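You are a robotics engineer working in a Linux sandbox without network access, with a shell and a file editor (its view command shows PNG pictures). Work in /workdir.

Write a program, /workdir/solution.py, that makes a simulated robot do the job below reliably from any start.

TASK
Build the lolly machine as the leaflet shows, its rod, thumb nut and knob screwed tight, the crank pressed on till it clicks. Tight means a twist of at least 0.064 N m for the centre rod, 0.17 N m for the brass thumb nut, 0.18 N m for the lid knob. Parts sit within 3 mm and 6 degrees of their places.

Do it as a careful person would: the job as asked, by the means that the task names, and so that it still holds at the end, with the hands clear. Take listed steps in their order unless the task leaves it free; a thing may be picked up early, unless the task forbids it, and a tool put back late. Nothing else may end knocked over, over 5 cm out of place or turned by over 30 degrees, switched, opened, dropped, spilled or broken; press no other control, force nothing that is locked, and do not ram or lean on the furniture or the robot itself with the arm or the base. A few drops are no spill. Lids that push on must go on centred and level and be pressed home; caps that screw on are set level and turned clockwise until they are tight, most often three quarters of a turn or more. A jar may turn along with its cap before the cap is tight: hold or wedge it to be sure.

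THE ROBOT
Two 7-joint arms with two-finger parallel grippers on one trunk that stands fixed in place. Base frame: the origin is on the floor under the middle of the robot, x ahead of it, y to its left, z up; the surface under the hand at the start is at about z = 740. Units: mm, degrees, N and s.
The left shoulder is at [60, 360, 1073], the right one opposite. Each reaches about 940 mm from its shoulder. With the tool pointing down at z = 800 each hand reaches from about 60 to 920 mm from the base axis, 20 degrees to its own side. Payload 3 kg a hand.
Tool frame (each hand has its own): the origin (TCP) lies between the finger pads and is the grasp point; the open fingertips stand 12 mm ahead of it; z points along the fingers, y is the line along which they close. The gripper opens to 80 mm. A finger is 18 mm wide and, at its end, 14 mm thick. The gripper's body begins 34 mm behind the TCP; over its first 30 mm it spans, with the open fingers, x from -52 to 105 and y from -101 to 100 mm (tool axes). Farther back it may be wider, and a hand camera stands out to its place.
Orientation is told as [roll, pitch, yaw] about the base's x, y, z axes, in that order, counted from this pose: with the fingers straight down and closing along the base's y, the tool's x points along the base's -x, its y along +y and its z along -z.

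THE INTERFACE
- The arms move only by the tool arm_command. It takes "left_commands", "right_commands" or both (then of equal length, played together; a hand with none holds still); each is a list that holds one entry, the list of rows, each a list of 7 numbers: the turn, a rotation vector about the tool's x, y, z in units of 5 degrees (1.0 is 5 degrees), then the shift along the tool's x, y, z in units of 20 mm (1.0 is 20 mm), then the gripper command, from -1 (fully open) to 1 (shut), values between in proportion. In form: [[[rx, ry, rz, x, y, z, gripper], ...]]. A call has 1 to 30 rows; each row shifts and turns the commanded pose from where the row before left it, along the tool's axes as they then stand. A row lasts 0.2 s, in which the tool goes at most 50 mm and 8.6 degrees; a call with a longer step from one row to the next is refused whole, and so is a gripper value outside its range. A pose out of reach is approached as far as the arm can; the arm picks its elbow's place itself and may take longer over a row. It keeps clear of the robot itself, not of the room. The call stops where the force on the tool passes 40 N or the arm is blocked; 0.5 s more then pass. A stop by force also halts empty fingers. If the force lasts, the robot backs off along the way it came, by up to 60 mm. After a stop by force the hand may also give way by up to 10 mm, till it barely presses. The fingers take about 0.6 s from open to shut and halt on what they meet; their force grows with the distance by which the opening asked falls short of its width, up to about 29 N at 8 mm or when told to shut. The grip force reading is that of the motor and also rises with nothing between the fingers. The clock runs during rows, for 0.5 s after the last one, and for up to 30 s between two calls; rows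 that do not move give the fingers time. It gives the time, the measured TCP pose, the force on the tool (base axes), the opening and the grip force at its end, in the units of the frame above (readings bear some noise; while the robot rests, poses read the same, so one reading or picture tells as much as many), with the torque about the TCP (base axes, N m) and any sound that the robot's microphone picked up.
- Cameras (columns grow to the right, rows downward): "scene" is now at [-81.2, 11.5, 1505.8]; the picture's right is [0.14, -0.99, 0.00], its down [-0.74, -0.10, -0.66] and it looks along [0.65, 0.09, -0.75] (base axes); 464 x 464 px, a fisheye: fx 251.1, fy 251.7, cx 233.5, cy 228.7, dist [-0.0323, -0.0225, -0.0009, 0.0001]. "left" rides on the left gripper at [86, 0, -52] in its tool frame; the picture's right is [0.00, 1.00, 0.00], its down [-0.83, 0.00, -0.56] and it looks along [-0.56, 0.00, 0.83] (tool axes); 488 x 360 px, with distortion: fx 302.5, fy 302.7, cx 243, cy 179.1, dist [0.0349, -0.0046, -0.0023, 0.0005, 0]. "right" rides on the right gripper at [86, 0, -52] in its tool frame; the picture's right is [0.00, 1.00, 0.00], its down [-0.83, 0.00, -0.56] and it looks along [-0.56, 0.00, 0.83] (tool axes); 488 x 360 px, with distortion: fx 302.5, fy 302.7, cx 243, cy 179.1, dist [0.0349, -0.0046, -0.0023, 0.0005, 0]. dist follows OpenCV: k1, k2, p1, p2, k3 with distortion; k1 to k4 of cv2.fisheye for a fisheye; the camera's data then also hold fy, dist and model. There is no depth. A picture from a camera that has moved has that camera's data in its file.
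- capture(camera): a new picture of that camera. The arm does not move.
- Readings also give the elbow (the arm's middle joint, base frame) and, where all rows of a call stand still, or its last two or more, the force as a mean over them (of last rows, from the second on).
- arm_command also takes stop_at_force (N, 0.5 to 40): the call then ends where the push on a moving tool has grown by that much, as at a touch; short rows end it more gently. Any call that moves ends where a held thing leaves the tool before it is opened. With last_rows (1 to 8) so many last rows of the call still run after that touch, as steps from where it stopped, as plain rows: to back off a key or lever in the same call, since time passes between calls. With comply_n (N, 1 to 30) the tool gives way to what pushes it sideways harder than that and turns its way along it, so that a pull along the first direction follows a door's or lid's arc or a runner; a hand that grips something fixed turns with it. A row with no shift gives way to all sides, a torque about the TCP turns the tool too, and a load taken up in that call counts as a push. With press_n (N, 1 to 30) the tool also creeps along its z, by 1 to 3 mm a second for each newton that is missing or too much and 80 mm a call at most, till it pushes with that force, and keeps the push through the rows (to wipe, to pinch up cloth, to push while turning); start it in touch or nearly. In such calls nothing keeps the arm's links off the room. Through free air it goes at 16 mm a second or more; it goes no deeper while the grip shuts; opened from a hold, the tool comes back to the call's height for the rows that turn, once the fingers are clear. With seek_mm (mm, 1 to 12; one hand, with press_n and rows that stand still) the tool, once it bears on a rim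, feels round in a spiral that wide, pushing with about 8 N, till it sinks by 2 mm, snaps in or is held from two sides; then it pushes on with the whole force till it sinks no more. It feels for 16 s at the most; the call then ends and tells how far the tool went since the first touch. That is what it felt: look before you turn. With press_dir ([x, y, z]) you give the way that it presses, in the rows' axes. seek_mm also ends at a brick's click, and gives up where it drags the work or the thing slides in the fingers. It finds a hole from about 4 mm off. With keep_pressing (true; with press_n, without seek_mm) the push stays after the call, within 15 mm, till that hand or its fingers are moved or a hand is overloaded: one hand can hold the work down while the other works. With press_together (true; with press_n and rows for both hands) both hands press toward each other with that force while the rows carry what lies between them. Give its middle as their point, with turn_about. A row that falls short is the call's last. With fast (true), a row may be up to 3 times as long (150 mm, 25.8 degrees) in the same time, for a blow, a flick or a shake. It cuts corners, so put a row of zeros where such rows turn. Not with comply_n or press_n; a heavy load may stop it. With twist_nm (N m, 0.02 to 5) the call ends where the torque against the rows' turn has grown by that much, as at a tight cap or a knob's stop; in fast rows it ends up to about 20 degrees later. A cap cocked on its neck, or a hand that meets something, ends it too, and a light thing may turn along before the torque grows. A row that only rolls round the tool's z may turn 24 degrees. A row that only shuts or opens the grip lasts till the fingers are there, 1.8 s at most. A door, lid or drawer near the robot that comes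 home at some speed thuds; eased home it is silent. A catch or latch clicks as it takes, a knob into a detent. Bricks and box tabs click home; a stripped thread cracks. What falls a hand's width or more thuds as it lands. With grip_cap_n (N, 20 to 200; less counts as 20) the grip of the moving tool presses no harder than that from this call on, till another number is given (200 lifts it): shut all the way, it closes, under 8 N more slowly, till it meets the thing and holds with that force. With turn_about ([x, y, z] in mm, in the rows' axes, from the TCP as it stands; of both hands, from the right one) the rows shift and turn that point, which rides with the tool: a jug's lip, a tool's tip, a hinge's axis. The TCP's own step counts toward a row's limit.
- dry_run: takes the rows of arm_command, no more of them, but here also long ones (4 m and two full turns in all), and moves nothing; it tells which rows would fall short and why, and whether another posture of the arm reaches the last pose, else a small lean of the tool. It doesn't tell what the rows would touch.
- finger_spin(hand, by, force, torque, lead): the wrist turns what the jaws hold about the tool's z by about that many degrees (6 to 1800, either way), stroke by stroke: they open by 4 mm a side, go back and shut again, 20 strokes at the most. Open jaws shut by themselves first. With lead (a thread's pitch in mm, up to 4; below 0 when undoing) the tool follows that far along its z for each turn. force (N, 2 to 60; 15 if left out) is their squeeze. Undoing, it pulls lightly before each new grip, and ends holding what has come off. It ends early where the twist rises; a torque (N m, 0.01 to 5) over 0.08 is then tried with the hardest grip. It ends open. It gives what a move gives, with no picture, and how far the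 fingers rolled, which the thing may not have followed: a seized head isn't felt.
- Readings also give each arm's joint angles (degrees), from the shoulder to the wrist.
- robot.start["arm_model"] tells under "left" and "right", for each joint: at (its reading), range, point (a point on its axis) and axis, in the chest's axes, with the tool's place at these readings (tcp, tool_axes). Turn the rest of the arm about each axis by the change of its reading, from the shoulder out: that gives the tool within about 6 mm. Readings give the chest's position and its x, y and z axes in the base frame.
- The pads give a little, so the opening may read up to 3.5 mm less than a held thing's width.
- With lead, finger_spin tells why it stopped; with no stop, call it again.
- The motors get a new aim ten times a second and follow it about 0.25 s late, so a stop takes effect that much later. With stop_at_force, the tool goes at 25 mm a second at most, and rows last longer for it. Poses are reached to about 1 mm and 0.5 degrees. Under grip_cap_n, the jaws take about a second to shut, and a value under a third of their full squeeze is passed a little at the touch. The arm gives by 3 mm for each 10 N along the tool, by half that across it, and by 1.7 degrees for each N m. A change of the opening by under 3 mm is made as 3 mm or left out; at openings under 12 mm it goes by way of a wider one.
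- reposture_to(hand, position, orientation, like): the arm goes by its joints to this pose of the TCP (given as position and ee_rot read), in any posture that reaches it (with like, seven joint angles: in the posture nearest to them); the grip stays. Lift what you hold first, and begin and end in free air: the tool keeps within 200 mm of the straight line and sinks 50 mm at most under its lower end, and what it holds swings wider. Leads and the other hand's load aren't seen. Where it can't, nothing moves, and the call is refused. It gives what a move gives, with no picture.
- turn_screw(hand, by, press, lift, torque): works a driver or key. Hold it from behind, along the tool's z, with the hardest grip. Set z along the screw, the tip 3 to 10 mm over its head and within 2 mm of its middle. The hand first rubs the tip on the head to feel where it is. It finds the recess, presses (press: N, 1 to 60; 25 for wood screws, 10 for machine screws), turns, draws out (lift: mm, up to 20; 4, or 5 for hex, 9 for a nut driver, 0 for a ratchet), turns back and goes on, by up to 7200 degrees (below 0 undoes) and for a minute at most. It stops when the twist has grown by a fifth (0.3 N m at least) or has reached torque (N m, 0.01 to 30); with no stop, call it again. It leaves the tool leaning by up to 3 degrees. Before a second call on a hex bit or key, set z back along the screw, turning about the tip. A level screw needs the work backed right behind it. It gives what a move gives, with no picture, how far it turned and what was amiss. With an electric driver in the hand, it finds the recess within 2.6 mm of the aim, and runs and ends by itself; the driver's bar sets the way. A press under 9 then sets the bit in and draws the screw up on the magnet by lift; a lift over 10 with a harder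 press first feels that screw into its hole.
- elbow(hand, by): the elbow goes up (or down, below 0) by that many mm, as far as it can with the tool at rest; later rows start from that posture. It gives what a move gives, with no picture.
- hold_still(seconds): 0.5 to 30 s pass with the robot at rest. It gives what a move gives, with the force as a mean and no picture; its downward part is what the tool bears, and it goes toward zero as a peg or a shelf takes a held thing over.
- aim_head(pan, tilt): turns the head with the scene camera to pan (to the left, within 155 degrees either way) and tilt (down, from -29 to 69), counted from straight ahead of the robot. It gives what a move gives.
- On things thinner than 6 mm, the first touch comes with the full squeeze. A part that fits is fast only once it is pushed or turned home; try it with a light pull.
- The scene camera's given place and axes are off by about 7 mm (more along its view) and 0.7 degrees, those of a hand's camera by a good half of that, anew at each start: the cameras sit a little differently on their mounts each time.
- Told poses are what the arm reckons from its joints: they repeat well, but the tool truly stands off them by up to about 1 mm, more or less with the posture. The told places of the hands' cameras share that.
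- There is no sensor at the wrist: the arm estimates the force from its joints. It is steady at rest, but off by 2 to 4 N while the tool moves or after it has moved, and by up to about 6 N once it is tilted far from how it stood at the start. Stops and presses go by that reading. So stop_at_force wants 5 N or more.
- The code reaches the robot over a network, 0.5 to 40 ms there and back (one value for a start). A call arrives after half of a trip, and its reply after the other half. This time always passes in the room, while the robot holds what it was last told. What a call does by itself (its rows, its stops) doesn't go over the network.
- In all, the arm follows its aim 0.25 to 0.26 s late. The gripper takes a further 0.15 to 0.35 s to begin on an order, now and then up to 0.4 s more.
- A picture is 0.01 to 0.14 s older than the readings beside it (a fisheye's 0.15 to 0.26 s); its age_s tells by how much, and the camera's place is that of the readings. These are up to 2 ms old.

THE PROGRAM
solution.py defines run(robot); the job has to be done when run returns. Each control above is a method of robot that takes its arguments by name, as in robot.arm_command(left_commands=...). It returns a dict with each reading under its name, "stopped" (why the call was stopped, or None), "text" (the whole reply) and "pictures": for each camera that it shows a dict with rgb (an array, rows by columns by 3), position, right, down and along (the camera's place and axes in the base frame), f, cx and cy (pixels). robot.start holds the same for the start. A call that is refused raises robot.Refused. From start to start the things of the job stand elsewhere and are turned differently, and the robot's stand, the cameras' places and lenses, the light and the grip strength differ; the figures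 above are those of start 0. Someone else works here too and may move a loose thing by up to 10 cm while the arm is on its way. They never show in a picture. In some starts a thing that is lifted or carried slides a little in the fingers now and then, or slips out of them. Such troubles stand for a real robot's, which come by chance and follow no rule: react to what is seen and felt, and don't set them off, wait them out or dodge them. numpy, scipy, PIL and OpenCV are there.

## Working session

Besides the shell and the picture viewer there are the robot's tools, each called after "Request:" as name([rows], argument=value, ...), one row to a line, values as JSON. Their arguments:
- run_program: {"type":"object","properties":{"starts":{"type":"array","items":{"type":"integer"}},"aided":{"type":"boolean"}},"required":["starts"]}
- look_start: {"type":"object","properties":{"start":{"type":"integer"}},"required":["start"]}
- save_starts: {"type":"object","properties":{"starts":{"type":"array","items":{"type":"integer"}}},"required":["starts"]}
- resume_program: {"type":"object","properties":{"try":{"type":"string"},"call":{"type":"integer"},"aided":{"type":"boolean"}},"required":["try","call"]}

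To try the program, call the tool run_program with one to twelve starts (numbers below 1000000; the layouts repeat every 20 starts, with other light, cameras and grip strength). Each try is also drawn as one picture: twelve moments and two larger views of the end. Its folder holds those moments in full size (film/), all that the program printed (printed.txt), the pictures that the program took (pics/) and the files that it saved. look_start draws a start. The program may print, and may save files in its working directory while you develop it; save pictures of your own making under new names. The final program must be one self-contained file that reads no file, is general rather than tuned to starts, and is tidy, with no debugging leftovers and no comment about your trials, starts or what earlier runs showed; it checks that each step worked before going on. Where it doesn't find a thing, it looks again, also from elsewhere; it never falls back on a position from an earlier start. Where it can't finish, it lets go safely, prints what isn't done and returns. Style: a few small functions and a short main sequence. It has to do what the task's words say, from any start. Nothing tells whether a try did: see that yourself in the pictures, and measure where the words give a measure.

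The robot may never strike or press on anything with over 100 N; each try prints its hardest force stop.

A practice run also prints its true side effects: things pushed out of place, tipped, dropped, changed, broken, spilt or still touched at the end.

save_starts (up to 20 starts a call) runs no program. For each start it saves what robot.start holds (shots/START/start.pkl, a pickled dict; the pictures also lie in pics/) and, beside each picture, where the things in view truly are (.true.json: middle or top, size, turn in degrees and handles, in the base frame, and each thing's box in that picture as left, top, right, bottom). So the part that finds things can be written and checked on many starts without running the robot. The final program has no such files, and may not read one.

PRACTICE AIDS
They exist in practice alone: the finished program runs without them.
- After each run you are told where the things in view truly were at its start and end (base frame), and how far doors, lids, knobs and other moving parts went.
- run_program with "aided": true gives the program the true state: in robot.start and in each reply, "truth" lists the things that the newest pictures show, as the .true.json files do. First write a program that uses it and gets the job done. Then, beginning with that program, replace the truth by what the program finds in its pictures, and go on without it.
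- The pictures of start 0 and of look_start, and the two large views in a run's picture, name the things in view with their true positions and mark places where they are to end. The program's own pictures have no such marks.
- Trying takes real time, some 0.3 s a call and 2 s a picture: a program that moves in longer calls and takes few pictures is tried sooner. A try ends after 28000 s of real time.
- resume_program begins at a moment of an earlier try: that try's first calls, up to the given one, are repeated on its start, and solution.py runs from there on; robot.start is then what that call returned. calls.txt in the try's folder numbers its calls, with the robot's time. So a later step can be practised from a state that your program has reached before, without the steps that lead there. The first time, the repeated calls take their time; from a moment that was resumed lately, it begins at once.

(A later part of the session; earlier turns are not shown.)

Request:
run_program(starts=[240,241,242,243,244,245,246,247,248,249,250,251], aided=true)

```text
start 240: the program ran to its end; ended at 1503 s after 837 calls; force stops 0; side effects: none; picture: runs/052_start240/film.png
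truly, at the start (base frame, mm): lolly machine body middle [476.0, 20.0, 798.0], turned -58.0 degrees; catch dish middle [497.0, 468.0, 749.0], turned -68.0 degrees; chute plate middle [622.0, 211.0, 752.0], turned 173.0 degrees; coin mechanism middle [475.0, 291.0, 771.0], turned -92.0 degrees; feed bowl middle [622.0, 395.0, 757.0], turned -34.0 degrees; portion rotor middle [748.0, -17.0, 750.0], turned 176.0 degrees; rotor guard middle [701.0, 242.0, 749.0], turned 65.0 degrees; globe seat middle [387.0, -187.0, 748.0], turned 73.0 degrees; clear globe middle [507.0, -395.0, 790.0], turned 104.0 degrees; globe top plate middle [617.0, -169.0, 749.0], turned -135.0 degrees; domed lid middle [372.0, -322.0, 756.0], turned 22.0 degrees; crank handle middle [641.0, -6.0, 748.0], turned 41.0 degrees; centre rod middle [480.0, 205.0, 838.0], turned -92.0 degrees; brass thumb nut middle [664.0, -86.0, 747.0], turned 147.0 degrees; lid knob middle [543.0, -134.0, 751.0], turned 8.0 degrees; timber parts holder middle [483.0, 300.0, 757.0], turned -92.0 degrees
truly, at the end (base frame, mm): lolly machine body middle [487.0, 25.0, 798.0], turned -30.0 degrees; catch dish middle [457.0, -27.0, 757.0], turned 179.0 degrees; coin mechanism middle [469.0, -6.0, 817.0], turned -30.0 degrees; feed bowl middle [500.0, 49.0, 861.0], turned 145.0 degrees; portion rotor middle [501.0, 48.0, 859.0], turned 55.0 degrees; rotor guard middle [500.0, 48.0, 877.0], turned -25.0 degrees; globe seat middle [500.0, 49.0, 881.0], turned 166.0 degrees; clear globe middle [501.0, 48.0, 932.0], turned -123.0 degrees; domed lid middle [501.0, 49.0, 996.0], turned -126.0 degrees; crank handle middle [462.0, -19.0, 811.0], turned -30.0 degrees; centre rod middle [500.0, 48.0, 937.0], turned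 45.0 degrees; lid knob middle [500.0, 48.0, 1023.0], turned -164.0 degrees

start 241: the program ran to its end; ended at 1503 s after 927 calls; force stops 0; side effects: none; picture: runs/052_start241/film.png
truly, at the start (base frame, mm): lolly machine body middle [601.0, -7.0, 798.0], turned -88.0 degrees; catch dish middle [432.0, 166.0, 749.0], turned -12.0 degrees; chute plate middle [513.0, 469.0, 752.0], turned -124.0 degrees; coin mechanism middle [496.0, 248.0, 771.0], turned -90.0 degrees; feed bowl middle [680.0, 503.0, 757.0], turned -4.0 degrees; portion rotor middle [640.0, 181.0, 750.0], turned -3.0 degrees; rotor guard middle [732.0, 221.0, 749.0], turned -27.0 degrees; globe seat middle [645.0, -444.0, 748.0], turned 151.0 degrees; clear globe middle [492.0, -156.0, 790.0], turned -135.0 degrees; globe top plate middle [820.0, -109.0, 749.0], turned 73.0 degrees; domed lid middle [743.0, 20.0, 756.0], turned -93.0 degrees; centre rod middle [504.0, 163.0, 838.0], turned -90.0 degrees; brass thumb nut middle [620.0, -285.0, 747.0], turned -82.0 degrees; lid knob middle [667.0, -132.0, 751.0], turned 133.0 degrees; timber parts holder middle [504.0, 258.0, 757.0], turned -90.0 degrees; lolly machine leaflet middle [902.0, 261.0, 873.0], turned -87.0 degrees
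truly, at the end (base frame, mm): lolly machine body middle [511.0, 57.0, 798.0], turned -76.0 degrees; coin mechanism middle [476.0, 48.0, 817.0], turned -76.0 degrees; feed bowl middle [538.0, 64.0, 861.0], turned -8.0 degrees; portion rotor middle [538.0, 63.0, 859.0], turned 176.0 degrees; rotor guard middle [537.0, 64.0, 877.0], turned 107.0 degrees; globe seat middle [538.0, 63.0, 881.0], turned 27.0 degrees; clear globe middle [538.0, 64.0, 932.0], turned -91.0 degrees; globe top plate middle [538.0, 64.0, 984.0], turned 58.0 degrees; crank handle middle [462.0, 44.0, 811.0], turned -76.0 degrees; centre rod middle [537.0, 64.0, 937.0], turned -83.0 degrees; brass thumb nut middle [537.0, 64.0, 1000.0], turned 108.0 degrees

start 242: the program ran to its end; ended at 1324 s after 749 calls; force stops 0; side effects: none; picture: runs/052_start242/film.png
truly, at the start (base frame, mm): lolly machine body middle [647.0, -18.0, 798.0], turned -94.0 degrees; catch dish middle [795.0, -144.0, 749.0], turned -37.0 degrees; chute plate middle [447.0, -14.0, 752.0], turned -41.0 degrees; coin mechanism middle [496.0, 169.0, 771.0], turned -89.0 degrees; feed bowl middle [712.0, 156.0, 757.0], turned -131.0 degrees; portion rotor middle [670.0, 299.0, 750.0], turned -35.0 degrees; rotor guard middle [425.0, 176.0, 749.0], turned 3.0 degrees; globe seat middle [589.0, -395.0, 748.0], turned 45.0 degrees; clear globe middle [785.0, -305.0, 790.0], turned -35.0 degrees; globe top plate middle [721.0, -442.0, 749.0], turned 49.0 degrees; domed lid middle [668.0, -139.0, 756.0], turned 87.0 degrees; crank handle middle [602.0, 343.0, 748.0], turned 103.0 degrees; centre rod middle [506.0, 84.0, 838.0], turned -89.0 degrees; brass thumb nut middle [460.0, -155.0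, 747.0], turned -55.0 degrees; lid knob middle [569.0, -162.0, 751.0], turned -50.0 degrees; timber parts holder middle [505.0, 179.0, 757.0], turned -89.0 degrees
truly, at the end (base frame, mm): lolly machine body middle [675.0, -22.0, 798.0], turned -110.0 degrees; catch dish middle [619.0, -2.0, 757.0], turned -177.0 degrees; chute plate middle [643.0, -11.0, 780.0], turned -110.0 degrees; coin mechanism middle [641.0, -10.0, 817.0], turned -110.0 degrees; feed bowl middle [701.0, -32.0, 861.0], turned -17.0 degrees; portion rotor middle [700.0, -31.0, 859.0], turned 79.0 degrees; globe seat middle [700.0, -33.0, 881.0], turned -81.0 degrees; clear globe middle [700.0, -32.0, 932.0], turned -11.0 degrees; globe top plate middle [700.0, -32.0, 984.0], turned -62.0 degrees; domed lid middle [700.0, -32.0, 996.0], turned 66.0 degrees; crank handle middle [627.0, -5.0, 811.0], turned -110.0 degrees; centre rod middle [700.0, -32.0, 937.0], turned 28.0 degrees; brass thumb nut middle [700.0, -32.0, 1000.0], turned 157.0 degrees; lid knob middle [700.0, -32.0, 1023.0], turned 68.0 degrees

start 243: the program ran to its end; ended at 1338 s after 740 calls; force stops 0; side effects: none; picture: runs/052_start243/film.png
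truly, at the start (base frame, mm): lolly machine body middle [754.0, -83.0, 798.0], turned 53.0 degrees; catch dish middle [326.0, 78.0, 749.0], turned -36.0 degrees; chute plate middle [491.0, 415.0, 752.0], turned -93.0 degrees; coin mechanism middle [369.0, 252.0, 771.0], turned -88.0 degrees; feed bowl middle [585.0, 419.0, 757.0], turned 178.0 degrees; portion rotor middle [524.0, 301.0, 750.0], turned 138.0 degrees; rotor guard middle [524.0, 149.0, 749.0], turned -86.0 degrees; globe seat middle [598.0, -164.0, 748.0], turned -82.0 degrees; clear globe middle [534.0, -350.0, 790.0], turned -178.0 degrees; globe top plate middle [693.0, -324.0, 749.0], turned -88.0 degrees; domed lid middle [391.0, -97.0, 756.0], turned -2.0 degrees; crank handle middle [590.0, 135.0, 748.0], turned -105.0 degrees; centre rod middle [380.0, 168.0, 838.0], turned -88.0 degrees; brass thumb nut middle [560.0, 10.0, 747.0], turned 148.0 degrees; lid knob middle [601.0, 74.0, 751.0], turned -29.0 degrees; timber parts holder middle [376.0, 263.0, 757.0], turned -88.0 degrees
truly, at the end (base frame, mm): lolly machine body middle [504.0, -111.0, 798.0], turned -31.0 degrees; catch dish middle [473.0, -162.0, 757.0], turned -81.0 degrees; coin mechanism middle [485.0, -142.0, 817.0], turned -31.0 degrees; feed bowl middle [518.0, -87.0, 861.0], turned -80.0 degrees; portion rotor middle [517.0, -87.0, 859.0], turned -59.0 degrees; rotor guard middle [518.0, -88.0, 877.0], turned 62.0 degrees; globe seat middle [517.0, -88.0, 881.0], turned 25.0 degrees; clear globe middle [517.0, -88.0, 932.0], turned 150.0 degrees; domed lid middle [518.0, -88.0, 996.0], turned -122.0 degrees; crank handle middle [477.0, -155.0, 811.0], turned -31.0 degrees; centre rod middle [518.0, -88.0, 937.0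], turned -106.0 degrees; lid knob middle [518.0, -88.0, 1023.0], turned -51.0 degrees

start 244: the program ran to its end; ended at 1434 s after 865 calls; force stops 0; side effects: none; picture: runs/052_start244/film.png
truly, at the start (base frame, mm): lolly machine body middle [701.0, -252.0, 798.0], turned -101.0 degrees; catch dish middle [706.0, -11.0, 749.0], turned 85.0 degrees; chute plate middle [578.0, 168.0, 752.0], turned -159.0 degrees; coin mechanism middle [461.0, 114.0, 771.0], turned -90.0 degrees; feed bowl middle [689.0, 105.0, 757.0], turned 52.0 degrees; portion rotor middle [695.0, -96.0, 750.0], turned -165.0 degrees; rotor guard middle [814.0, 123.0, 749.0], turned 86.0 degrees; globe seat middle [446.0, -280.0, 748.0], turned -50.0 degrees; clear globe middle [584.0, -509.0, 790.0], turned -80.0 degrees; globe top plate middle [498.0, -143.0, 749.0], turned 154.0 degrees; domed lid middle [818.0, -403.0, 756.0], turned -84.0 degrees; crank handle middle [575.0, -70.0, 748.0], turned 54.0 degrees; centre rod middle [469.0, 29.0, 838.0], turned -90.0 degrees; brass thumb nut middle [483.0, -509.0, 747.0], turned -171.0 degrees; lid knob middle [591.0, -344.0, 751.0], turned 6.0 degrees; timber parts holder middle [469.0, 124.0, 757.0], turned -90.0 degrees
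truly, at the end (base frame, mm): lolly machine body middle [601.0, -231.0, 798.0], turned -121.0 degrees; feed bowl middle [624.0, -245.0, 861.0], turned -115.0 degrees; portion rotor middle [624.0, -245.0, 859.0], turned 164.0 degrees; rotor guard middle [624.0, -245.0, 877.0], turned 50.0 degrees; globe seat middle [624.0, -246.0, 881.0], turned -54.0 degrees; clear globe middle [623.0, -246.0, 932.0], turned 85.0 degrees; globe top plate middle [624.0, -246.0, 984.0], turned 138.0 degrees; domed lid middle [623.0, -246.0, 996.0], turned -40.0 degrees; centre rod middle [624.0, -245.0, 937.0], turned -136.0 degrees; brass thumb nut middle [624.0, -245.0, 1000.0], turned -171.0 degrees; lid knob middle [624.0, -245.0, 1023.0], turned 21.0 degrees

start 245: the program ran to its end; ended at 1420 s after 823 calls; force stops 0; side effects: none; picture: runs/052_start245/film.png
truly, at the start (base frame, mm): lolly machine body middle [599.0, -26.0, 798.0], turned -43.0 degrees; catch dish middle [549.0, -174.0, 749.0], turned -84.0 degrees; chute plate middle [443.0, 9.0, 752.0], turned 88.0 degrees; coin mechanism middle [418.0, 185.0, 771.0], turned -97.0 degrees; feed bowl middle [587.0, 370.0, 757.0], turned 168.0 degrees; portion rotor middle [742.0, 255.0, 750.0], turned -21.0 degrees; rotor guard middle [555.0, 207.0, 749.0], turned -109.0 degrees; globe seat middle [415.0, -95.0, 748.0], turned -53.0 degrees; clear globe middle [554.0, -363.0, 790.0], turned 8.0 degrees; globe top plate middle [465.0, -213.0, 749.0], turned 136.0 degrees; domed lid middle [763.0, -192.0, 756.0], turned -47.0 degrees; crank handle middle [639.0, 129.0, 748.0], turned -147.0 degrees; centre rod middle [416.0, 99.0, 838.0], turned -97.0 degrees; brass thumb nut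 middle [622.0, -207.0, 747.0], turned -12.0 degrees; lid knob middle [676.0, -229.0, 751.0], turned 36.0 degrees; timber parts holder middle [428.0, 194.0, 757.0], turned -97.0 degrees
truly, at the end (base frame, mm): lolly machine body middle [636.0, -43.0, 798.0], turned -44.0 degrees; catch dish middle [594.0, -86.0, 757.0], turned 110.0 degrees; chute plate middle [612.0, -68.0, 780.0], turned -44.0 degrees; coin mechanism middle [611.0, -69.0, 817.0], turned -44.0 degrees; feed bowl middle [654.0, -23.0, 861.0], turned -42.0 degrees; portion rotor middle [654.0, -23.0, 859.0], turned -37.0 degrees; rotor guard middle [655.0, -23.0, 877.0], turned 56.0 degrees; globe seat middle [654.0, -23.0, 881.0], turned -33.0 degrees; clear globe middle [655.0, -23.0, 932.0], turned 143.0 degrees; globe top plate middle [654.0, -23.0, 984.0], turned 151.0 degrees; domed lid middle [654.0, -23.0, 996.0], turned -107.0 degrees; crank handle middle [600.0, -80.0, 811.0], turned -44.0 degrees; centre rod middle [654.0, -24.0, 937.0], turned 122.0 degrees; brass thumb nut middle [654.0, -24.0, 1000.0], turned -58.0 degrees; lid knob middle [654.0, -24.0, 1023.0], turned -90.0 degrees

start 246: the program ran to its end; ended at 1488 s after 818 calls; force stops 0; side effects: none; picture: runs/052_start246/film.png
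truly, at the start (base frame, mm): lolly machine body middle [661.0, -79.0, 798.0], turned -99.0 degrees; catch dish middle [389.0, -102.0, 749.0], turned 44.0 degrees; chute plate middle [322.0, -3.0, 752.0], turned 23.0 degrees; coin mechanism middle [357.0, 221.0, 771.0], turned -86.0 degrees; feed bowl middle [483.0, 158.0, 757.0], turned -63.0 degrees; portion rotor middle [602.0, 157.0, 750.0], turned -152.0 degrees; rotor guard middle [472.0, -18.0, 749.0], turned 29.0 degrees; globe seat middle [500.0, -124.0, 748.0], turned -180.0 degrees; clear globe middle [538.0, -422.0, 790.0], turned 121.0 degrees; globe top plate middle [508.0, -235.0, 749.0], turned -171.0 degrees; domed lid middle [613.0, -223.0, 756.0], turned -2.0 degrees; centre rod middle [371.0, 136.0, 838.0], turned -86.0 degrees; lid knob middle [306.0, -293.0, 751.0], turned 174.0 degrees; lolly machine leaflet middle [826.0, 314.0, 873.0], turned -78.0 degrees
truly, at the end (base frame, mm): lolly machine body middle [610.0, -69.0, 798.0], turned -149.0 degrees; catch dish middle [579.0, -18.0, 757.0], turned -152.0 degrees; chute plate middle [592.0, -40.0, 780.0], turned -149.0 degrees; coin mechanism middle [591.0, -39.0, 817.0], turned -149.0 degrees; feed bowl middle [623.0, -93.0, 861.0], turned -93.0 degrees; portion rotor middle [624.0, -92.0, 859.0], turned -15.0 degrees; rotor guard middle [624.0, -93.0, 877.0], turned 29.0 degrees; globe seat middle [623.0, -93.0, 881.0], turned -161.0 degrees; clear globe middle [623.0, -93.0, 932.0], turned -119.0 degrees; domed lid middle [623.0, -92.0, 996.0], turned -61.0 degrees; crank handle middle [583.0, -26.0, 811.0], turned -149.0 degrees; centre rod middle [624.0, -92.0, 937.0], turned 62.0 degrees; lid knob middle [624.0, -92.0, 1023.0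], turned -111.0 degrees

start 247: the program ran to its end; ended at 1455 s after 841 calls; force stops 0; side effects: none; picture: runs/052_start247/film.png
truly, at the start (base frame, mm): lolly machine body middle [506.0, -50.0, 798.0], turned -102.0 degrees; catch dish middle [302.0, 265.0, 749.0], turned -53.0 degrees; chute plate middle [343.0, 47.0, 752.0], turned 37.0 degrees; coin mechanism middle [399.0, 230.0, 771.0], turned -99.0 degrees; feed bowl middle [321.0, -50.0, 757.0], turned -129.0 degrees; portion rotor middle [550.0, -234.0, 750.0], turned -1.0 degrees; rotor guard middle [503.0, 179.0, 749.0], turned -91.0 degrees; globe seat middle [396.0, -206.0, 748.0], turned 26.0 degrees; clear globe middle [586.0, -435.0, 790.0], turned -48.0 degrees; globe top plate middle [427.0, -308.0, 749.0], turned 153.0 degrees; domed lid middle [278.0, -168.0, 756.0], turned -7.0 degrees; crank handle middle [574.0, 108.0, 748.0], turned 89.0 degrees; centre rod middle [394.0, 145.0, 838.0], turned -99.0 degrees; brass thumb nut middle [475.0, 78.0, 747.0], turned -16.0 degrees; lid knob middle [431.0, -384.0, 751.0], turned 80.0 degrees; timber parts holder middle [409.0, 239.0, 757.0], turned -99.0 degrees
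truly, at the end (base frame, mm): lolly machine body middle [532.0, -83.0, 798.0], turned -29.0 degrees; catch dish middle [503.0, -135.0, 757.0], turned -7.0 degrees; coin mechanism middle [515.0, -115.0, 817.0], turned -29.0 degrees; feed bowl middle [546.0, -59.0, 861.0], turned -98.0 degrees; portion rotor middle [545.0, -59.0, 859.0], turned -29.0 degrees; rotor guard middle [545.0, -59.0, 877.0], turned 118.0 degrees; globe seat middle [545.0, -59.0, 881.0], turned 12.0 degrees; clear globe middle [546.0, -59.0, 932.0], turned 1.0 degrees; domed lid middle [545.0, -59.0, 996.0], turned -157.0 degrees; crank handle middle [507.0, -128.0, 811.0], turned -29.0 degrees; centre rod middle [545.0, -59.0, 937.0], turned -134.0 degrees; lid knob middle [545.0, -59.0, 1023.0], turned 96.0 degrees

start 248: the program ran to its end; ended at 1406 s after 824 calls; force stops 0; side effects: none; picture: runs/052_start248/film.png
truly, at the start (base frame, mm): lolly machine body middle [519.0, 20.0, 798.0], turned 60.0 degrees; catch dish middle [681.0, 11.0, 749.0], turned 19.0 degrees; chute plate middle [524.0, 426.0, 752.0], turned 125.0 degrees; coin mechanism middle [492.0, 238.0, 771.0], turned -91.0 degrees; feed bowl middle [611.0, 382.0, 757.0], turned -34.0 degrees; portion rotor middle [706.0, 338.0, 750.0], turned -85.0 degrees; rotor guard middle [699.0, 176.0, 749.0], turned 142.0 degrees; globe seat middle [815.0, -227.0, 748.0], turned -173.0 degrees; clear globe middle [604.0, -370.0, 790.0], turned 108.0 degrees; globe top plate middle [615.0, -158.0, 749.0], turned 131.0 degrees; domed lid middle [788.0, -121.0, 756.0], turned 48.0 degrees; crank handle middle [729.0, 96.0, 748.0], turned -49.0 degrees; centre rod middle [498.0, 153.0, 838.0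], turned -91.0 degrees; brass thumb nut middle [602.0, 147.0, 747.0], turned -65.0 degrees; lid knob middle [491.0, -145.0, 751.0], turned -61.0 degrees; timber parts holder middle [501.0, 248.0, 757.0], turned -91.0 degrees
truly, at the end (base frame, mm): lolly machine body middle [544.0, -31.0, 798.0], turned -46.0 degrees; coin mechanism middle [518.0, -56.0, 817.0], turned -46.0 degrees; feed bowl middle [563.0, -12.0, 861.0], turned 85.0 degrees; portion rotor middle [563.0, -12.0, 859.0], turned 33.0 degrees; rotor guard middle [563.0, -12.0, 877.0], turned -87.0 degrees; globe seat middle [563.0, -12.0, 881.0], turned 79.0 degrees; clear globe middle [562.0, -13.0, 932.0], turned -177.0 degrees; globe top plate middle [563.0, -13.0, 984.0], turned 117.0 degrees; domed lid middle [563.0, -12.0, 996.0], turned 3.0 degrees; crank handle middle [507.0, -66.0, 811.0], turned -46.0 degrees; centre rod middle [563.0, -12.0, 937.0], turned -105.0 degrees; brass thumb nut middle [563.0, -12.0, 1000.0], turned -47.0 degrees

start 249: the program ran to its end; ended at 1454 s after 850 calls; force stops 0; side effects: none; picture: runs/052_start249/film.png
truly, at the start (base frame, mm): lolly machine body middle [572.0, -66.0, 798.0], turned -170.0 degrees; catch dish middle [338.0, 343.0, 749.0], turned -113.0 degrees; chute plate middle [465.0, 126.0, 752.0], turned 94.0 degrees; coin mechanism middle [406.0, 293.0, 771.0], turned -92.0 degrees; feed bowl middle [671.0, 369.0, 757.0], turned 134.0 degrees; portion rotor middle [662.0, 223.0, 750.0], turned -48.0 degrees; rotor guard middle [543.0, 403.0, 749.0], turned -176.0 degrees; globe seat middle [666.0, -277.0, 748.0], turned 48.0 degrees; clear globe middle [490.0, -427.0, 790.0], turned 123.0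 degrees; globe top plate middle [564.0, -229.0, 749.0], turned -70.0 degrees; domed lid middle [646.0, 101.0, 756.0], turned 3.0 degrees; centre rod middle [412.0, 207.0, 838.0], turned -92.0 degrees; lid knob middle [573.0, 129.0, 751.0], turned 11.0 degrees; timber parts holder middle [415.0, 302.0, 757.0], turned -92.0 degrees; lolly machine leaflet middle [910.0, 248.0, 873.0], turned -84.0 degrees
truly, at the end (base frame, mm): lolly machine body middle [580.0, -71.0, 798.0], turned -168.0 degrees; catch dish middle [568.0, -13.0, 757.0], turned -10.0 degrees; chute plate middle [573.0, -37.0, 780.0], turned -168.0 degrees; coin mechanism middle [572.0, -36.0, 817.0], turned -168.0 degrees; feed bowl middle [586.0, -96.0, 861.0], turned -126.0 degrees; portion rotor middle [586.0, -97.0, 859.0], turned 69.0 degrees; rotor guard middle [586.0, -97.0, 877.0], turned 76.0 degrees; globe seat middle [587.0, -96.0, 881.0], turned -144.0 degrees; clear globe middle [587.0, -96.0, 932.0], turned -105.0 degrees; globe top plate middle [587.0, -97.0, 984.0], turned 48.0 degrees; crank handle middle [569.0, -21.0, 811.0], turned -168.0 degrees; centre rod middle [586.0, -97.0, 937.0], turned 59.0 degrees; brass thumb nut middle [586.0, -97.0, 1000.0], turned 39.0 degrees

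start 250: the program ran to its end; ended at 1417 s after 783 calls; force stops 0; side effects: none; picture: runs/052_start250/film.png
truly, at the start (base frame, mm): lolly machine body middle [811.0, 85.0, 798.0], turned 84.0 degrees; catch dish middle [444.0, 173.0, 749.0], turned -175.0 degrees; chute plate middle [638.0, 326.0, 752.0], turned -82.0 degrees; coin mechanism middle [409.0, 381.0, 771.0], turned -103.0 degrees; feed bowl middle [556.0, 163.0, 757.0], turned -90.0 degrees; portion rotor middle [448.0, 19.0, 750.0], turned 118.0 degrees; rotor guard middle [626.0, 54.0, 749.0], turned -148.0 degrees; globe seat middle [834.0, -76.0, 748.0], turned 23.0 degrees; clear globe middle [684.0, -270.0, 790.0], turned 107.0 degrees; globe top plate middle [411.0, -76.0, 749.0], turned 95.0 degrees; domed lid middle [672.0, -103.0, 756.0], turned 150.0 degrees; crank handle middle [655.0, 393.0, 748.0], turned -62.0 degrees; centre rod middle [398.0, 296.0, 838.0], turned -103.0 degrees; timber parts holder middle [420.0, 389.0, 757.0], turned -103.0 degrees
truly, at the end (base frame, mm): lolly machine body middle [671.0, 187.0, 798.0], turned -152.0 degrees; catch dish middle [642.0, 240.0, 757.0], turned -2.0 degrees; chute plate middle [655.0, 218.0, 780.0], turned -152.0 degrees; coin mechanism middle [653.0, 219.0, 817.0], turned -152.0 degrees; feed bowl middle [683.0, 164.0, 861.0], turned -78.0 degrees; portion rotor middle [684.0, 164.0, 859.0], turned -63.0 degrees; rotor guard middle [684.0, 164.0, 877.0], turned -105.0 degrees; globe seat middle [684.0, 165.0, 881.0], turned 33.0 degrees; clear globe middle [684.0, 164.0, 932.0], turned -178.0 degrees; domed lid middle [683.0, 165.0, 996.0], turned -165.0 degrees; crank handle middle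 [646.0, 232.0, 811.0], turned -152.0 degrees; centre rod middle [683.0, 164.0, 937.0], turned 89.0 degrees; lid knob middle [683.0, 164.0, 1023.0], turned 144.0 degrees; timber parts holder middle [419.0, 388.0, 757.0], turned -103.0 degrees

start 251: the program ran to its end; ended at 252 s after 181 calls; force stops 0; side effects: lolly chute is still touched; picture: runs/052_start251/film.png
truly, at the start (base frame, mm): lolly machine body middle [698.0, 364.0, 798.0], turned 151.0 degrees; catch dish middle [498.0, 113.0, 749.0], turned -43.0 degrees; chute plate middle [568.0, 297.0, 752.0], turned -98.0 degrees; coin mechanism middle [488.0, 294.0, 771.0], turned -95.0 degrees; feed bowl middle [700.0, 134.0, 757.0], turned 13.0 degrees; portion rotor middle [758.0, -109.0, 750.0], turned -163.0 degrees; rotor guard middle [419.0, 286.0, 749.0], turned -80.0 degrees; globe seat middle [658.0, -71.0, 748.0], turned 112.0 degrees; clear globe middle [814.0, -253.0, 790.0], turned 109.0 degrees; globe top plate middle [548.0, -193.0, 749.0], turned 116.0 degrees; domed lid middle [665.0, -230.0, 756.0], turned -49.0 degrees; crank handle middle [462.0, -21.0, 748.0], turned 158.0 degrees; centre rod middle [489.0, 208.0, 838.0], turned -95.0 degrees; brass thumb nut middle [679.0, 13.0, 747.0], turned 37.0 degrees; lid knob middle [386.0, -158.0, 751.0], turned 8.0 degrees; timber parts holder middle [497.0, 303.0, 757.0], turned -95.0 degrees
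truly, at the end (base frame, mm): lolly machine body middle [688.0, 266.0, 798.0], turned -165.0 degrees; catch dish middle [673.0, 323.0, 757.0], turned 76.0 degrees; chute plate middle [677.0, 423.0, 763.0], turned 119.0 degrees; rotor guard middle [419.0, 286.0, 749.0], turned -80.0 degrees; clear globe middle [814.0, -253.0, 790.0], turned 109.0 degrees; crank handle middle [462.0, -21.0, 748.0], turned 158.0 degrees; timber parts holder middle [497.0, 303.0, 757.0], turned -95.0 degrees
```

```bash
cd /workdir && ./ev 052 'cocked' 170; tail -5 runs/052_start251/printed.txt
```

```text
== 052_start240
78 not ready dish -99 [0. 0. 1.] dish left 30.82 40.85 [0. 0. 1.]
126 TROUBLE the dish is not where it was
127 NOW dish [458, -163, 749] -24 0
836 DONE
== 052_start241
926 DONE
== 052_start242
748 DONE
== 052_start243
739 DONE
== 052_start244
709 TROUBLE the lid is not where it was
710 NOW lid [818, -403, 756] -84 0
864 DONE
== 052_start245
65 TROUBLE the body slipped out of the fingers [618.21 -6.87 760.81]
66 NOW body [596, -21, 798] -48 0
822 DONE
== 052_start246
221 not ready crank -72.23 [0. 0.24 0.97] crank right 16.91 22.44 [0. 0.24 0.97]
817 DONE
== 052_start247
654 TROUBLE the nut is not where it was
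655 NOW nut [445, 37, 747] -11 0
840 DONE
== 052_start248
823 DONE
== 052_start249
849 DONE
== 052_start250
74 TROUBLE the body is not where it was
75 NOW body [861, 76, 798] 85 0
782 DONE
== 052_start251
142 not ready chute -7.9 [0. 0.28 0.96] chute left -0.39 48.07 [0. 0.28 0.96]
166 TROUBLE something lies under the chute
167 NOW chute [677, 423, 763] 119 24
167 TROUBLE the left hand finds no clear way
174 FAILED the chute could not be fitted
```

```bash
cd /workdir && cat src/j_plan* src/k_handle*
```

```text
Plan = collections.namedtuple('Plan', 'take put hand grip place goal')


def turns_of(name):
    """The turns about its own upright that leave a part looking the same."""
    return np.array([turn(z=yaw) for yaw in range(0, 360, 360 if name in KEYED else 15)])


def same_places(name, place):
    """The poses in which a part looks as it does at a place."""
    return place[None] if has_heading(name, place) else place @ turns_of(name)


def brace_poses():
    """Tool poses in the body's frame with the shut fingertips just behind it, opposite the crank shaft."""
    poses = []
    for roll, (yaw, tilt) in itertools.product(span(50, 12.5), [(-90, -12), (-90, -25), (-90, -38), (90, 50)]):
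        pose = turn(y=roll) @ tool(yaw=yaw, tilt=tilt)
        poses.append(shift(0, 42, 76) @ pose @ shift(-8.7 * np.sign(tilt), 0, -12))
    return np.array(poses)


def plan_brace(bench, hand, pressing):
    """The room and the pose for the other hand to back the body while `hand` is at the pose `pressing`."""
    poses = bench.places['body'] @ brace_poses()
    beside = hand.spheres(hand.postures([pressing])[0], 40)[0]
    room = np.min([bench.rate(bench.other(hand), shift(*back * bench.places['body'][:3, 1]) @ poses, 0, bench.machine(), beside)
                   for back in (0, 15)], 0)
    return room.max(), poses[room.argmax()]


def opening_for(grip):
    return min(grip.width + grip.play, 80)


def rate_taking(bench, hand, name, grip, places):
    """The room for a grip at each of a part's places; a skewed grip, or one like a failed one, counts as cramped."""
    poses = places @ grip.skew @ grip.pose
    room = bench.rate(hand, poses, opening_for(grip), [name, 'holder' if in_holder(bench, name) else name])
    for failed in bench.failed_grips:
        room = np.where((abs(poses - failed) < (0.3, 0.3, 0.3, 3)).all((1, 2)), np.minimum(room, 8) - 6, room)
    lowest = (poses[:, 2, :3] @ hand_corners(opening_for(grip)).T).min(1) + poses[:, 2, 3]
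    if grip.skew.trace() < 3.99:
        room = np.minimum(room - 4, room / 20)
    return np.where((lowest > TABLE - 2) & (abs(poses[:, 2, 1]) < 0.5) & (poses[:, 2, 2] < -0.3), room, -99)


def rate_putting(bench, hand, name, grip, goals):
    """The room for holding a part at each of the goals; at the crank's seat the other hand needs room, too."""
    if name not in SEATS or np.linalg.norm((goals[0] - seats_of(bench, name)[0])[:3, 3]) > 1:
        return bench.rate(hand, goals @ grip.pose, opening_for(grip), [name])
    room = bench.rate(hand, goals @ grip.pose, opening_for(grip), [name, *bench.machine()])
    return np.minimum(room, plan_brace(bench, hand, goals[0] @ grip.pose)[0]) if name == 'crank' else room


def seats_of(bench, name):
    """The poses that a part may end in."""
    turns = grid([0], [0], [0], [0], [0], (0, -8, 8, -16, 16)) if name == 'dish' else turns_of(name)
    return bench.places['body'] @ SEATS[name] @ turns


def plan_carry(bench, name, grips, goals):
    """The roomiest way to take a part and hold it at one of the goals."""
    options, places = [], same_places(name, bench.places[name])
    takes = [(rate_taking(bench, hand, name, grip, places), hand, grip) for hand in bench.hands for grip in grips]
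    for take, hand, grip in sorted(takes, key=lambda entry: -entry[0].max())[:100]:
        put = rate_putting(bench, hand, name, grip, goals)
        options.append(Plan(take.max(), put.max(), hand, grip, places[take.argmax()], goals[put.argmax()]))
    return max(options, key=lambda plan: min(max(plan.take, -8) + 12, plan.put) + 0.01 * (plan.put + 3 * plan.take))


def plan_fitting(bench, name):
    plan = plan_carry(bench, name, GRIPS[name][:1], seats_of(bench, name))
    if len(GRIPS[name]) > 1 and (plan.take < 12 or plan.put < 25):
        plan = plan_carry(bench, name, GRIPS[name], seats_of(bench, name))
    return plan


def skewed(grip, points, up):
    """Variants of a grip whose fingers come down askew of a part's faces and turn it as they shut."""
    pivot = shift(*grip.pose[:3, 3])
    for angle in -36, -20, 20, 36:
        skew = pivot @ turn(*angle * up) @ inv(pivot)
        x, y, z = carry(inv(skew @ grip.pose), points).T
        opening, faces = 2 * abs(y[(abs(x) < 11) & (z < 14)]).max() + 6, y[(abs(x) < 6) & (abs(z - 2) < 7)]
        if opening < 80 and min(faces.max(initial=0), -faces.min(initial=0)) > grip.width / 2:
            yield grip._replace(play=opening - grip.width, skew=skew)


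def pinches(name, poses):
    """Grips whose pads meet opposite faces of a part, with the hand clear of the table at each of the part's poses."""
    points, up, grips = SHAPES[name].scatter(2500), poses[0][2, :3], []
    heading = has_heading(name, poses[0])
    axes = np.eye(3)[:1 + 2 * heading] if name in KEYED or not heading else [unit(np.cross(up, UP)), UP]
    for axis, sign, tilt in itertools.product([axis for axis in axes if abs(axis @ up) < 0.5], (1, -1), range(-50, 71, 5)):
        frame = np.eye(4)
        frame[:3, :3] = Rotation.align_vectors([sign * axis, up], np.eye(3)[1:], [1e4, 1])[0].as_matrix()
        frame = frame @ tool(tilt=tilt)
        local = carry(inv(frame), points)
        spots = local[:400] + np.random.default_rng(0).uniform(-7, 7, (400, 3))
        spots[:, 1], corners = local[:, 1].mean(), hand_corners(min(np.ptp(local[:, 1]) + 12, 80))
        heights = [carry(pose @ frame, spots[:, None] + corners)[..., 2].min(1) for pose in poses]
        spots = spots[(np.min(heights, 0) > TABLE + 2) & (np.linalg.norm(spots - local.mean(0), axis=1) < 55)]
        x, y, z = abs(local[:, 0] - spots[:, :1]), local[:, 1], local[:, 2] - spots[:, 2:]
        swept, pad = (x < 11) & (z < 14), (x < 7) & (abs(z - 2) < 7)
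        high, low = np.where(swept, y, -99).max(1), np.where(swept, y, 99).min(1)
        touch = np.minimum((pad & (y > high[:, None] - 0.6)).sum(1), (pad & (y < low[:, None] + 0.6)).sum(1))
        touch = touch * (high - low < 72) * (z.min(1) > -33)
        while touch.max(initial=0) > 4:
            k = touch.argmax()
            grips.append((touch[k], Grip(frame @ shift(spots[k, 0], (high + low)[k] / 2, spots[k, 2]), (high - low)[k])))
            touch = touch * (np.linalg.norm(spots - spots[k], axis=1) > 18)
    grips = [grip for touch, grip in grips if touch > 0.6 * max(touch for touch, _ in grips)]
    return grips + [variant for grip in grips if heading for variant in skewed(grip, points, up)]


def settings(name, place):
    """Ways to put down a part that lies as given, best first, as (lean aimed at, lean at letting go, grips).

    It is stood upright if it can be, or else turned so that it can be righted next, or else left lying as it is.
    """
    halfway = resting(name, turn(x=-90 if name in ('coin', 'crank') else 75))
    for lean in [] if alike(place, upright(name)) else [upright(name), halfway][:2 - alike(place, halfway, 25)]:
        axis = unit(np.cross(place[2, :3], lean[2, :3]) + (1e-3, 0, 0))
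        for short, drop in (0, 1.5), (12, 1.5), (25, 1.5), (12, 10), (35, 1.5), (45, 1.5), (35, 12), (52, 12), (57, 22):
            up = comes_to_rest(name, (lean @ turn(*1.1 * short * axis))[2, :3])
            if up @ place[2, :3] < 0.85 if lean is halfway else up @ lean[2, :3] > 0.85:
                loose = shift(z=drop) @ resting(name, lean @ turn(*short * axis))
                grips = pinches(name, [place, shift(z=TABLE) @ loose])
                if grips:
                    yield lean, loose, grips
    lean, grips = (upright(name), GRIPS[name]) if alike(place, upright(name)) else (resting(name, place), [])
    grips = grips + pinches(name, [place, shift(z=TABLE + 1.5) @ lean])
    if grips:
        yield lean, shift(z=1.5) @ lean, grips


def free_spots(bench, name, lean):
    """Roomy spots and headings on the table, from which a part with that lean can be taken further."""
    spots = grid(np.arange(400, 700, 25), span(425, 25), [TABLE])
    away = {thing: np.linalg.norm((spots - bench.places[thing])[:, :2, 3], axis=1) for thing in (name, 'body', bench.to_fit()[0])}
    merit = np.minimum(bench.free(name, spots @ lean), 50) - away.pop(name) / 20 + np.min([*away.values()], 0).clip(0, 220) / 4
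    spots = (spots[np.argsort(-merit)[:48:3], None] @ grid([0], [0], [0], [0], [0], range(0, 360, 30))).reshape(-1, 4, 4)
    ready, rooms = alike(lean, upright(name)), [np.full(len(spots), -99)]
    grips = GRIPS[name] if ready else next(settings(name, shift(z=TABLE) @ lean), [[]])[-1]
    for hand, grip in itertools.product(bench.hands, grips[::len(grips) // 60 + 1]):
        onward = rate_putting(bench, hand, name, grip, seats_of(bench, name)).max() if ready else 99
        rooms.append(np.minimum(rate_taking(bench, hand, name, grip, spots @ lean), onward))
    room = np.minimum(np.max(rooms, 0), bench.free(name, spots @ lean) - 20)
    return spots[room > min(room.max() - 5, 15)]


def plan_setting(bench, name):
    """The best way to put a part on a free spot that there is room for, or else the least cramped one."""
    plans = []
    for lean, loose, grips in [] if in_holder(bench, name) else settings(name, bench.places[name]):
        plans.append(plan_carry(bench, name, grips, free_spots(bench, name, lean) @ loose))
        if plans[-1].take > -2 and plans[-1].put > 0:
            return plans[-1]
    return max([plan for plan in plans if plan.take > -14 and plan.put > 0], key=lambda plan: plan.take, default=None)


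def room_to_fit(bench, name):
    """The room to take a part for fitting; there is none if it has fallen over."""
    return plan_fitting(bench, name).take if name in KEYED or bench.places[name][2, 2] > 0.99 else -99


def room_to_take(bench, name):
    """The room to take a part in any way."""
    places = same_places(name, bench.places[name])
    grips = GRIPS[name] if in_holder(bench, name) else pinches(name, places[:1]) + GRIPS[name] * int(alike(places[0], upright(name)))
    return max([-99, *(rate_taking(bench, hand, name, grip, places).max() for hand in bench.hands for grip in grips)])


def plan_clearing(bench, name):
    """A neighbour that hems a part in, with a plan to move it away; None if there is no such thing."""
    others = [other for other in bench.to_fit() if other != name and not in_holder(bench, other)]
    near = sorted(others, key=lambda other: np.hypot(*(bench.places[other] - bench.places[name])[:2, 3]))[:3]
    room, helpful = room_to_take(bench, name), set()
    for group in *itertools.combinations(near, 1), *itertools.combinations(near, 2):
        if helpful.isdisjoint(group) and room_to_take(bench.supposing(gone=group), name) > max(room + 1, -3):
            helpful.update(group)
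            for other in group:
                plan = plan_setting(bench, other)
                if plan and plan.take > room:
                    return other, plan
    return None


def stud_grips(bench):
    """Grips on the body that there is room for; it hangs best from upright fingers in front of and behind its stud."""
    for tilt, yaws in [(0, (0, 20, 160, 180, 200, 340)), *((tilt, range(0, 360, 20)) for tilt in (0, 20, 35, 50))]:
        grips = [Grip(tool(0, 0, 121 if tilt else 119, yaw, lean), 6) for yaw in yaws for lean in {-tilt, tilt}]
        grips = [grip for grip in grips
                 if any(rate_taking(bench, hand, 'body', grip, bench.places['body'][None]) > 6 for hand in bench.hands)]
        if grips:
            return grips
    return []


def rehearse(bench, site, enough):
    """How cramped the steps would be with the machine at a site; it stops counting at `enough`."""
    trial, lack = bench.supposing(body=site), 0
    for name in bench.to_fit():
        plan = plan_fitting(trial, name)
        lack += max(20 - plan.put, 0) ** 2 + np.clip(6 - plan.take, 0, 8) ** 2
        if plan.take < -3 and lack < enough:
            lack += 3 * np.clip(5 - room_to_take(trial, name), 0, 25) ** 2
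        if lack > enough:
            break
        trial = trial.supposing(built=[name])
    return lack


def likely_sites(bench):
    """Free places for the machine, all unlike each other; close ones with room in front come first."""
    body = bench.places['body']
    sites = grid(np.arange(440, 700, 15), span(240, 15), [TABLE], [0], [0], np.arange(-210, 31, 15))
    gaps = bench.free('body', sites)
    sites, gaps = sites[gaps > 8], gaps[gaps > 8]
    fronts = [sites @ SEATS[name] @ GRIPS[name][0].pose for name in ('dish', 'crank')]
    rooms = [gap_to(moved_spheres(poses, hand_spheres(54)), bench.obstacles(['body', 'dish'])) for poses in fronts]
    yaws = np.array([yaw_of(site) for site in sites])
    way = np.linalg.norm((sites - body)[:, :2, 3], axis=1) / 40
    cost = way - np.minimum(gaps, 20) / 2 - np.minimum(np.min(rooms, 0), 22) + abs(abs(wrap(yaws + 90)) - 45) / 10
    while np.isfinite(cost).any():
        k = cost.argmin()
        yield sites[k]
        cost[(np.linalg.norm((sites - sites[k])[:, :2, 3], axis=1) < 40) & (yaws == yaws[k])] = np.inf


def plan_siting(bench):
    """The plan to carry the machine to where the arms have most room to work on it; None if it had better stay."""
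    least, best, grips = rehearse(bench, bench.places['body'], np.inf) - 25, None, stud_grips(bench)
    for site in itertools.islice(likely_sites(bench), 40):
        if least < 10 or not grips:
            break
        plan = plan_carry(bench, 'body', grips, site[None])
        lack = max(15 - min(plan.take, plan.put), 0) ** 2
        lack += rehearse(bench, site, least - lack)
        if lack < least:
            least, best = lack, plan
    debug('site', '', None, None, least, *(best and (best.goal[:2, 3], yaw_of(best.goal), best.take, best.put, as_six(best.grip.pose @ DOWN)) or ()))
    return best


# ---------------------------------------------------------------- handling parts

def measure(bench, views, name):
    """Refines the place of a part that is about to be taken; the last picture must show it there, unless it is hidden."""
    place, shape = bench.places[name], SHAPES[name]
    lean, heading = 0.03 * (name == 'rod' and in_holder(bench, name)), has_heading(name, place)
    nudges = grid(span(8, 1), span(8, 1), [0], [0], [0], span(12 * heading, 3))
    pose, edges = refit(views, shape, place, (3, 3, 0.1, lean, lean, 4 * heading), shift(*place[:3, 3]), nudges)
    last = fit(views[-1:], shape, pose, (0.1, 0.1), (2,))[1]
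    debug('measure', name, views[-1], [(name, pose)], as_six(inv(place) @ pose), edges, last)
    if last > 0.21:
        bench.places[name] = pose
    elif views[-1].count(shape, place) > 30:
        raise Trouble(f'the {name} is not where it was')


def measure_load(hand, views, spread=(0.08, 0.5, 1.5, 0.5, 0.5, 0.5)):
    """Finds how the load sits in the fingers.

    A single picture is believed about a slide only if that fits far better, and about a change of depth only as far as
    the load has also moved across the picture.
    """
    name, expected = hand.load, hand.pose @ hand.held
    about = shift(*hand.pose[:3, 3]) @ turn(z=yaw_of(hand.pose @ DOWN))
    nudges = np.r_[grid(span(6, 1), [0], np.arange(-10, 5), [0], span(18, 3)), grid([0], [0], [0], span(6, 2), span(6, 2), span(36, 2))]
    kept = refit(views, SHAPES[name], expected, spread, about, grid([0]))
    slid = refit(views, SHAPES[name], expected, (1, 0.5, 1, 2, 2, 2), about, nudges)
    pose, edges = slid if slid[1] > kept[1] * (1.5 if len(views) == 1 else 1) else kept
    if len(views) == 1:
        sight, slide = unit(centre(name, pose) - views[0].camera[:3, 3]), centre(name, pose) - centre(name, kept[0])
        depth, across = slide @ sight, np.linalg.norm(np.cross(slide, sight))
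        pose = shift(*(np.clip(depth, -across, across) - depth) * sight) @ pose
    for view in views: debug('load', name, view, [(name, pose)], as_six(inv(about) @ pose @ inv(expected) @ about), kept[1], slid[1], hand.width, 'SLID' * (pose is slid[0] and len(views) == 1))
    hand.held = inv(hand.pose) @ pose


def close_in(bench, name, plan):
    """Brings the open fingers down around a part, correcting its place from pictures on the way."""
    hand, grip, views = plan.hand, plan.grip, []
    goal = plan.place @ grip.skew @ grip.pose
    gaps = [gap_to(moved_spheres(shift(z=65) @ goal[None], hand_spheres(wide)), bench.obstacles([name])) for wide in (20, 40, 60, 80)]
    widest = 20 * np.cumprod(np.array(gaps) > np.clip(plan.take, 0, 10)).sum()
    bench.travel(hand, shift(z=125 if plan.take < 12 else 65) @ goal, max(opening_for(grip), widest))
    for height in 65, 25, 0:
        if hand.move(shift(z=height) @ goal, speed=60, stop_at_force=8) and hand.pose[2, 3] > goal[2, 3] + 2:
            raise Trouble(f'something is in the way of the {name}')
        if height:
            views.append(hand.look().behind(*others_than(bench, name)))
            measure(bench, views, name)
            goal = bench.places[name] @ grip.skew @ grip.pose
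            goal[2, 3] += max(TABLE + 1.2 - carry(goal, hand_corners(opening_for(grip)))[:, 2].min(), 0)
        if height == 65:
            hand.grip(opening_for(grip))
    hand.settle(shift(z=1) @ hand.pose if hand.stopped else goal)


def grasp(bench, name, plan):
    """Shuts the fingers on a part; the grip counts as failed until they are found to hold it."""
    hand, grip = plan.hand, plan.grip
    bench.places[name], bench.touched = plan.place, name
    bench.failed_grips.append(plan.place @ grip.skew @ grip.pose)
    bench.make_way(hand)
    close_in(bench, name, plan)
    hand.grip(0)
    debug('gripped', name, None, None, hand.width, grip.width, hand.force)
    if not max(grip.width - 3.5, 1) < hand.width < grip.width + max(grip.play - 8, 3.5):
        hand.grip(opening_for(grip))
        raise Trouble(f'the fingers missed the {name}')
    bench.failed_grips.pop()
    hand.origin = bench.places.pop(name) @ grip.skew
    hand.load, hand.held = name, inv(hand.pose) @ hand.origin
    measure_load(hand, [hand.look().behind(*bench.shapes())], (0.3, 1, 0.08, 0.5, 0.3, 1))


def take(bench, name, plan):
    """Lifts a part; one that has fallen by the dish is also drawn out from under what overhangs there."""
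    hand, dish = plan.hand, bench.places['body'] @ SEATS['dish']
    grasp(bench, name, plan)
    hand.reach(shift(z=45 if name in SLOTS else 20) @ hand.pose, speed=80)
    if 'coin' in bench.built and np.linalg.norm(centre(name, plan.place) - dish[:3, 3]) < 45:
        hand.move(shift(*-45 * dish[:3, 1]) @ hand.pose, stop_at_force=6)


def aim_for(hand, goal):
    """The tool pose that brings the held part to a goal; a round part keeps the tool's heading."""
    if not has_heading(hand.load, goal):
        goal = goal @ turn(z=yaw_of(inv(goal) @ hand.pose @ hand.held))
    return goal @ inv(hand.held)


def release(bench, hand):
    """Opens the fingers a little, and notes where that leaves the load."""
    name, hand.load = hand.load, None
    bench.places[name] = hand.pose @ hand.held
    hand.grip(min(float(hand.width) + (4.5 if name in ('coin', 'seat') and hand.width < 6 else 10), 80))


def lift_off(hand):
    hand.reach(shift(z=30) @ hand.pose, speed=80)


def set_down(bench, hand, goal):
    """Puts the load on the table, or back in the holder."""
    name = hand.load
    bench.park(bench.other(hand))
    bench.travel(hand, shift(z=45 if name in SLOTS else 25) @ goal @ inv(hand.held))
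    view = hand.look()
    measure_load(hand, [view])
    if name in SLOTS:
        with contextlib.suppress(Trouble):
            measure_load(hand, [view, side_view(bench, hand)])
    hand.reach(aim_for(hand, shift(z=40 if name in SLOTS else 20) @ goal), speed=50)
    hand.move(aim_for(hand, shift(z=-5) @ goal), speed=25, stop_at_force=14 if name == 'body' else 5)
    debug('set down', name, None, None, as_six(inv(goal) @ hand.pose @ hand.held), hand.force)
    if (hand.pose @ hand.held - goal)[2, 3] > 6 and goal is not hand.origin:
        raise Trouble(f'something lies under the {name}')
    release(bench, hand)
    bench.places[name] = goal
    lift_off(hand)


# ---------------------------------------------------------------- building
```

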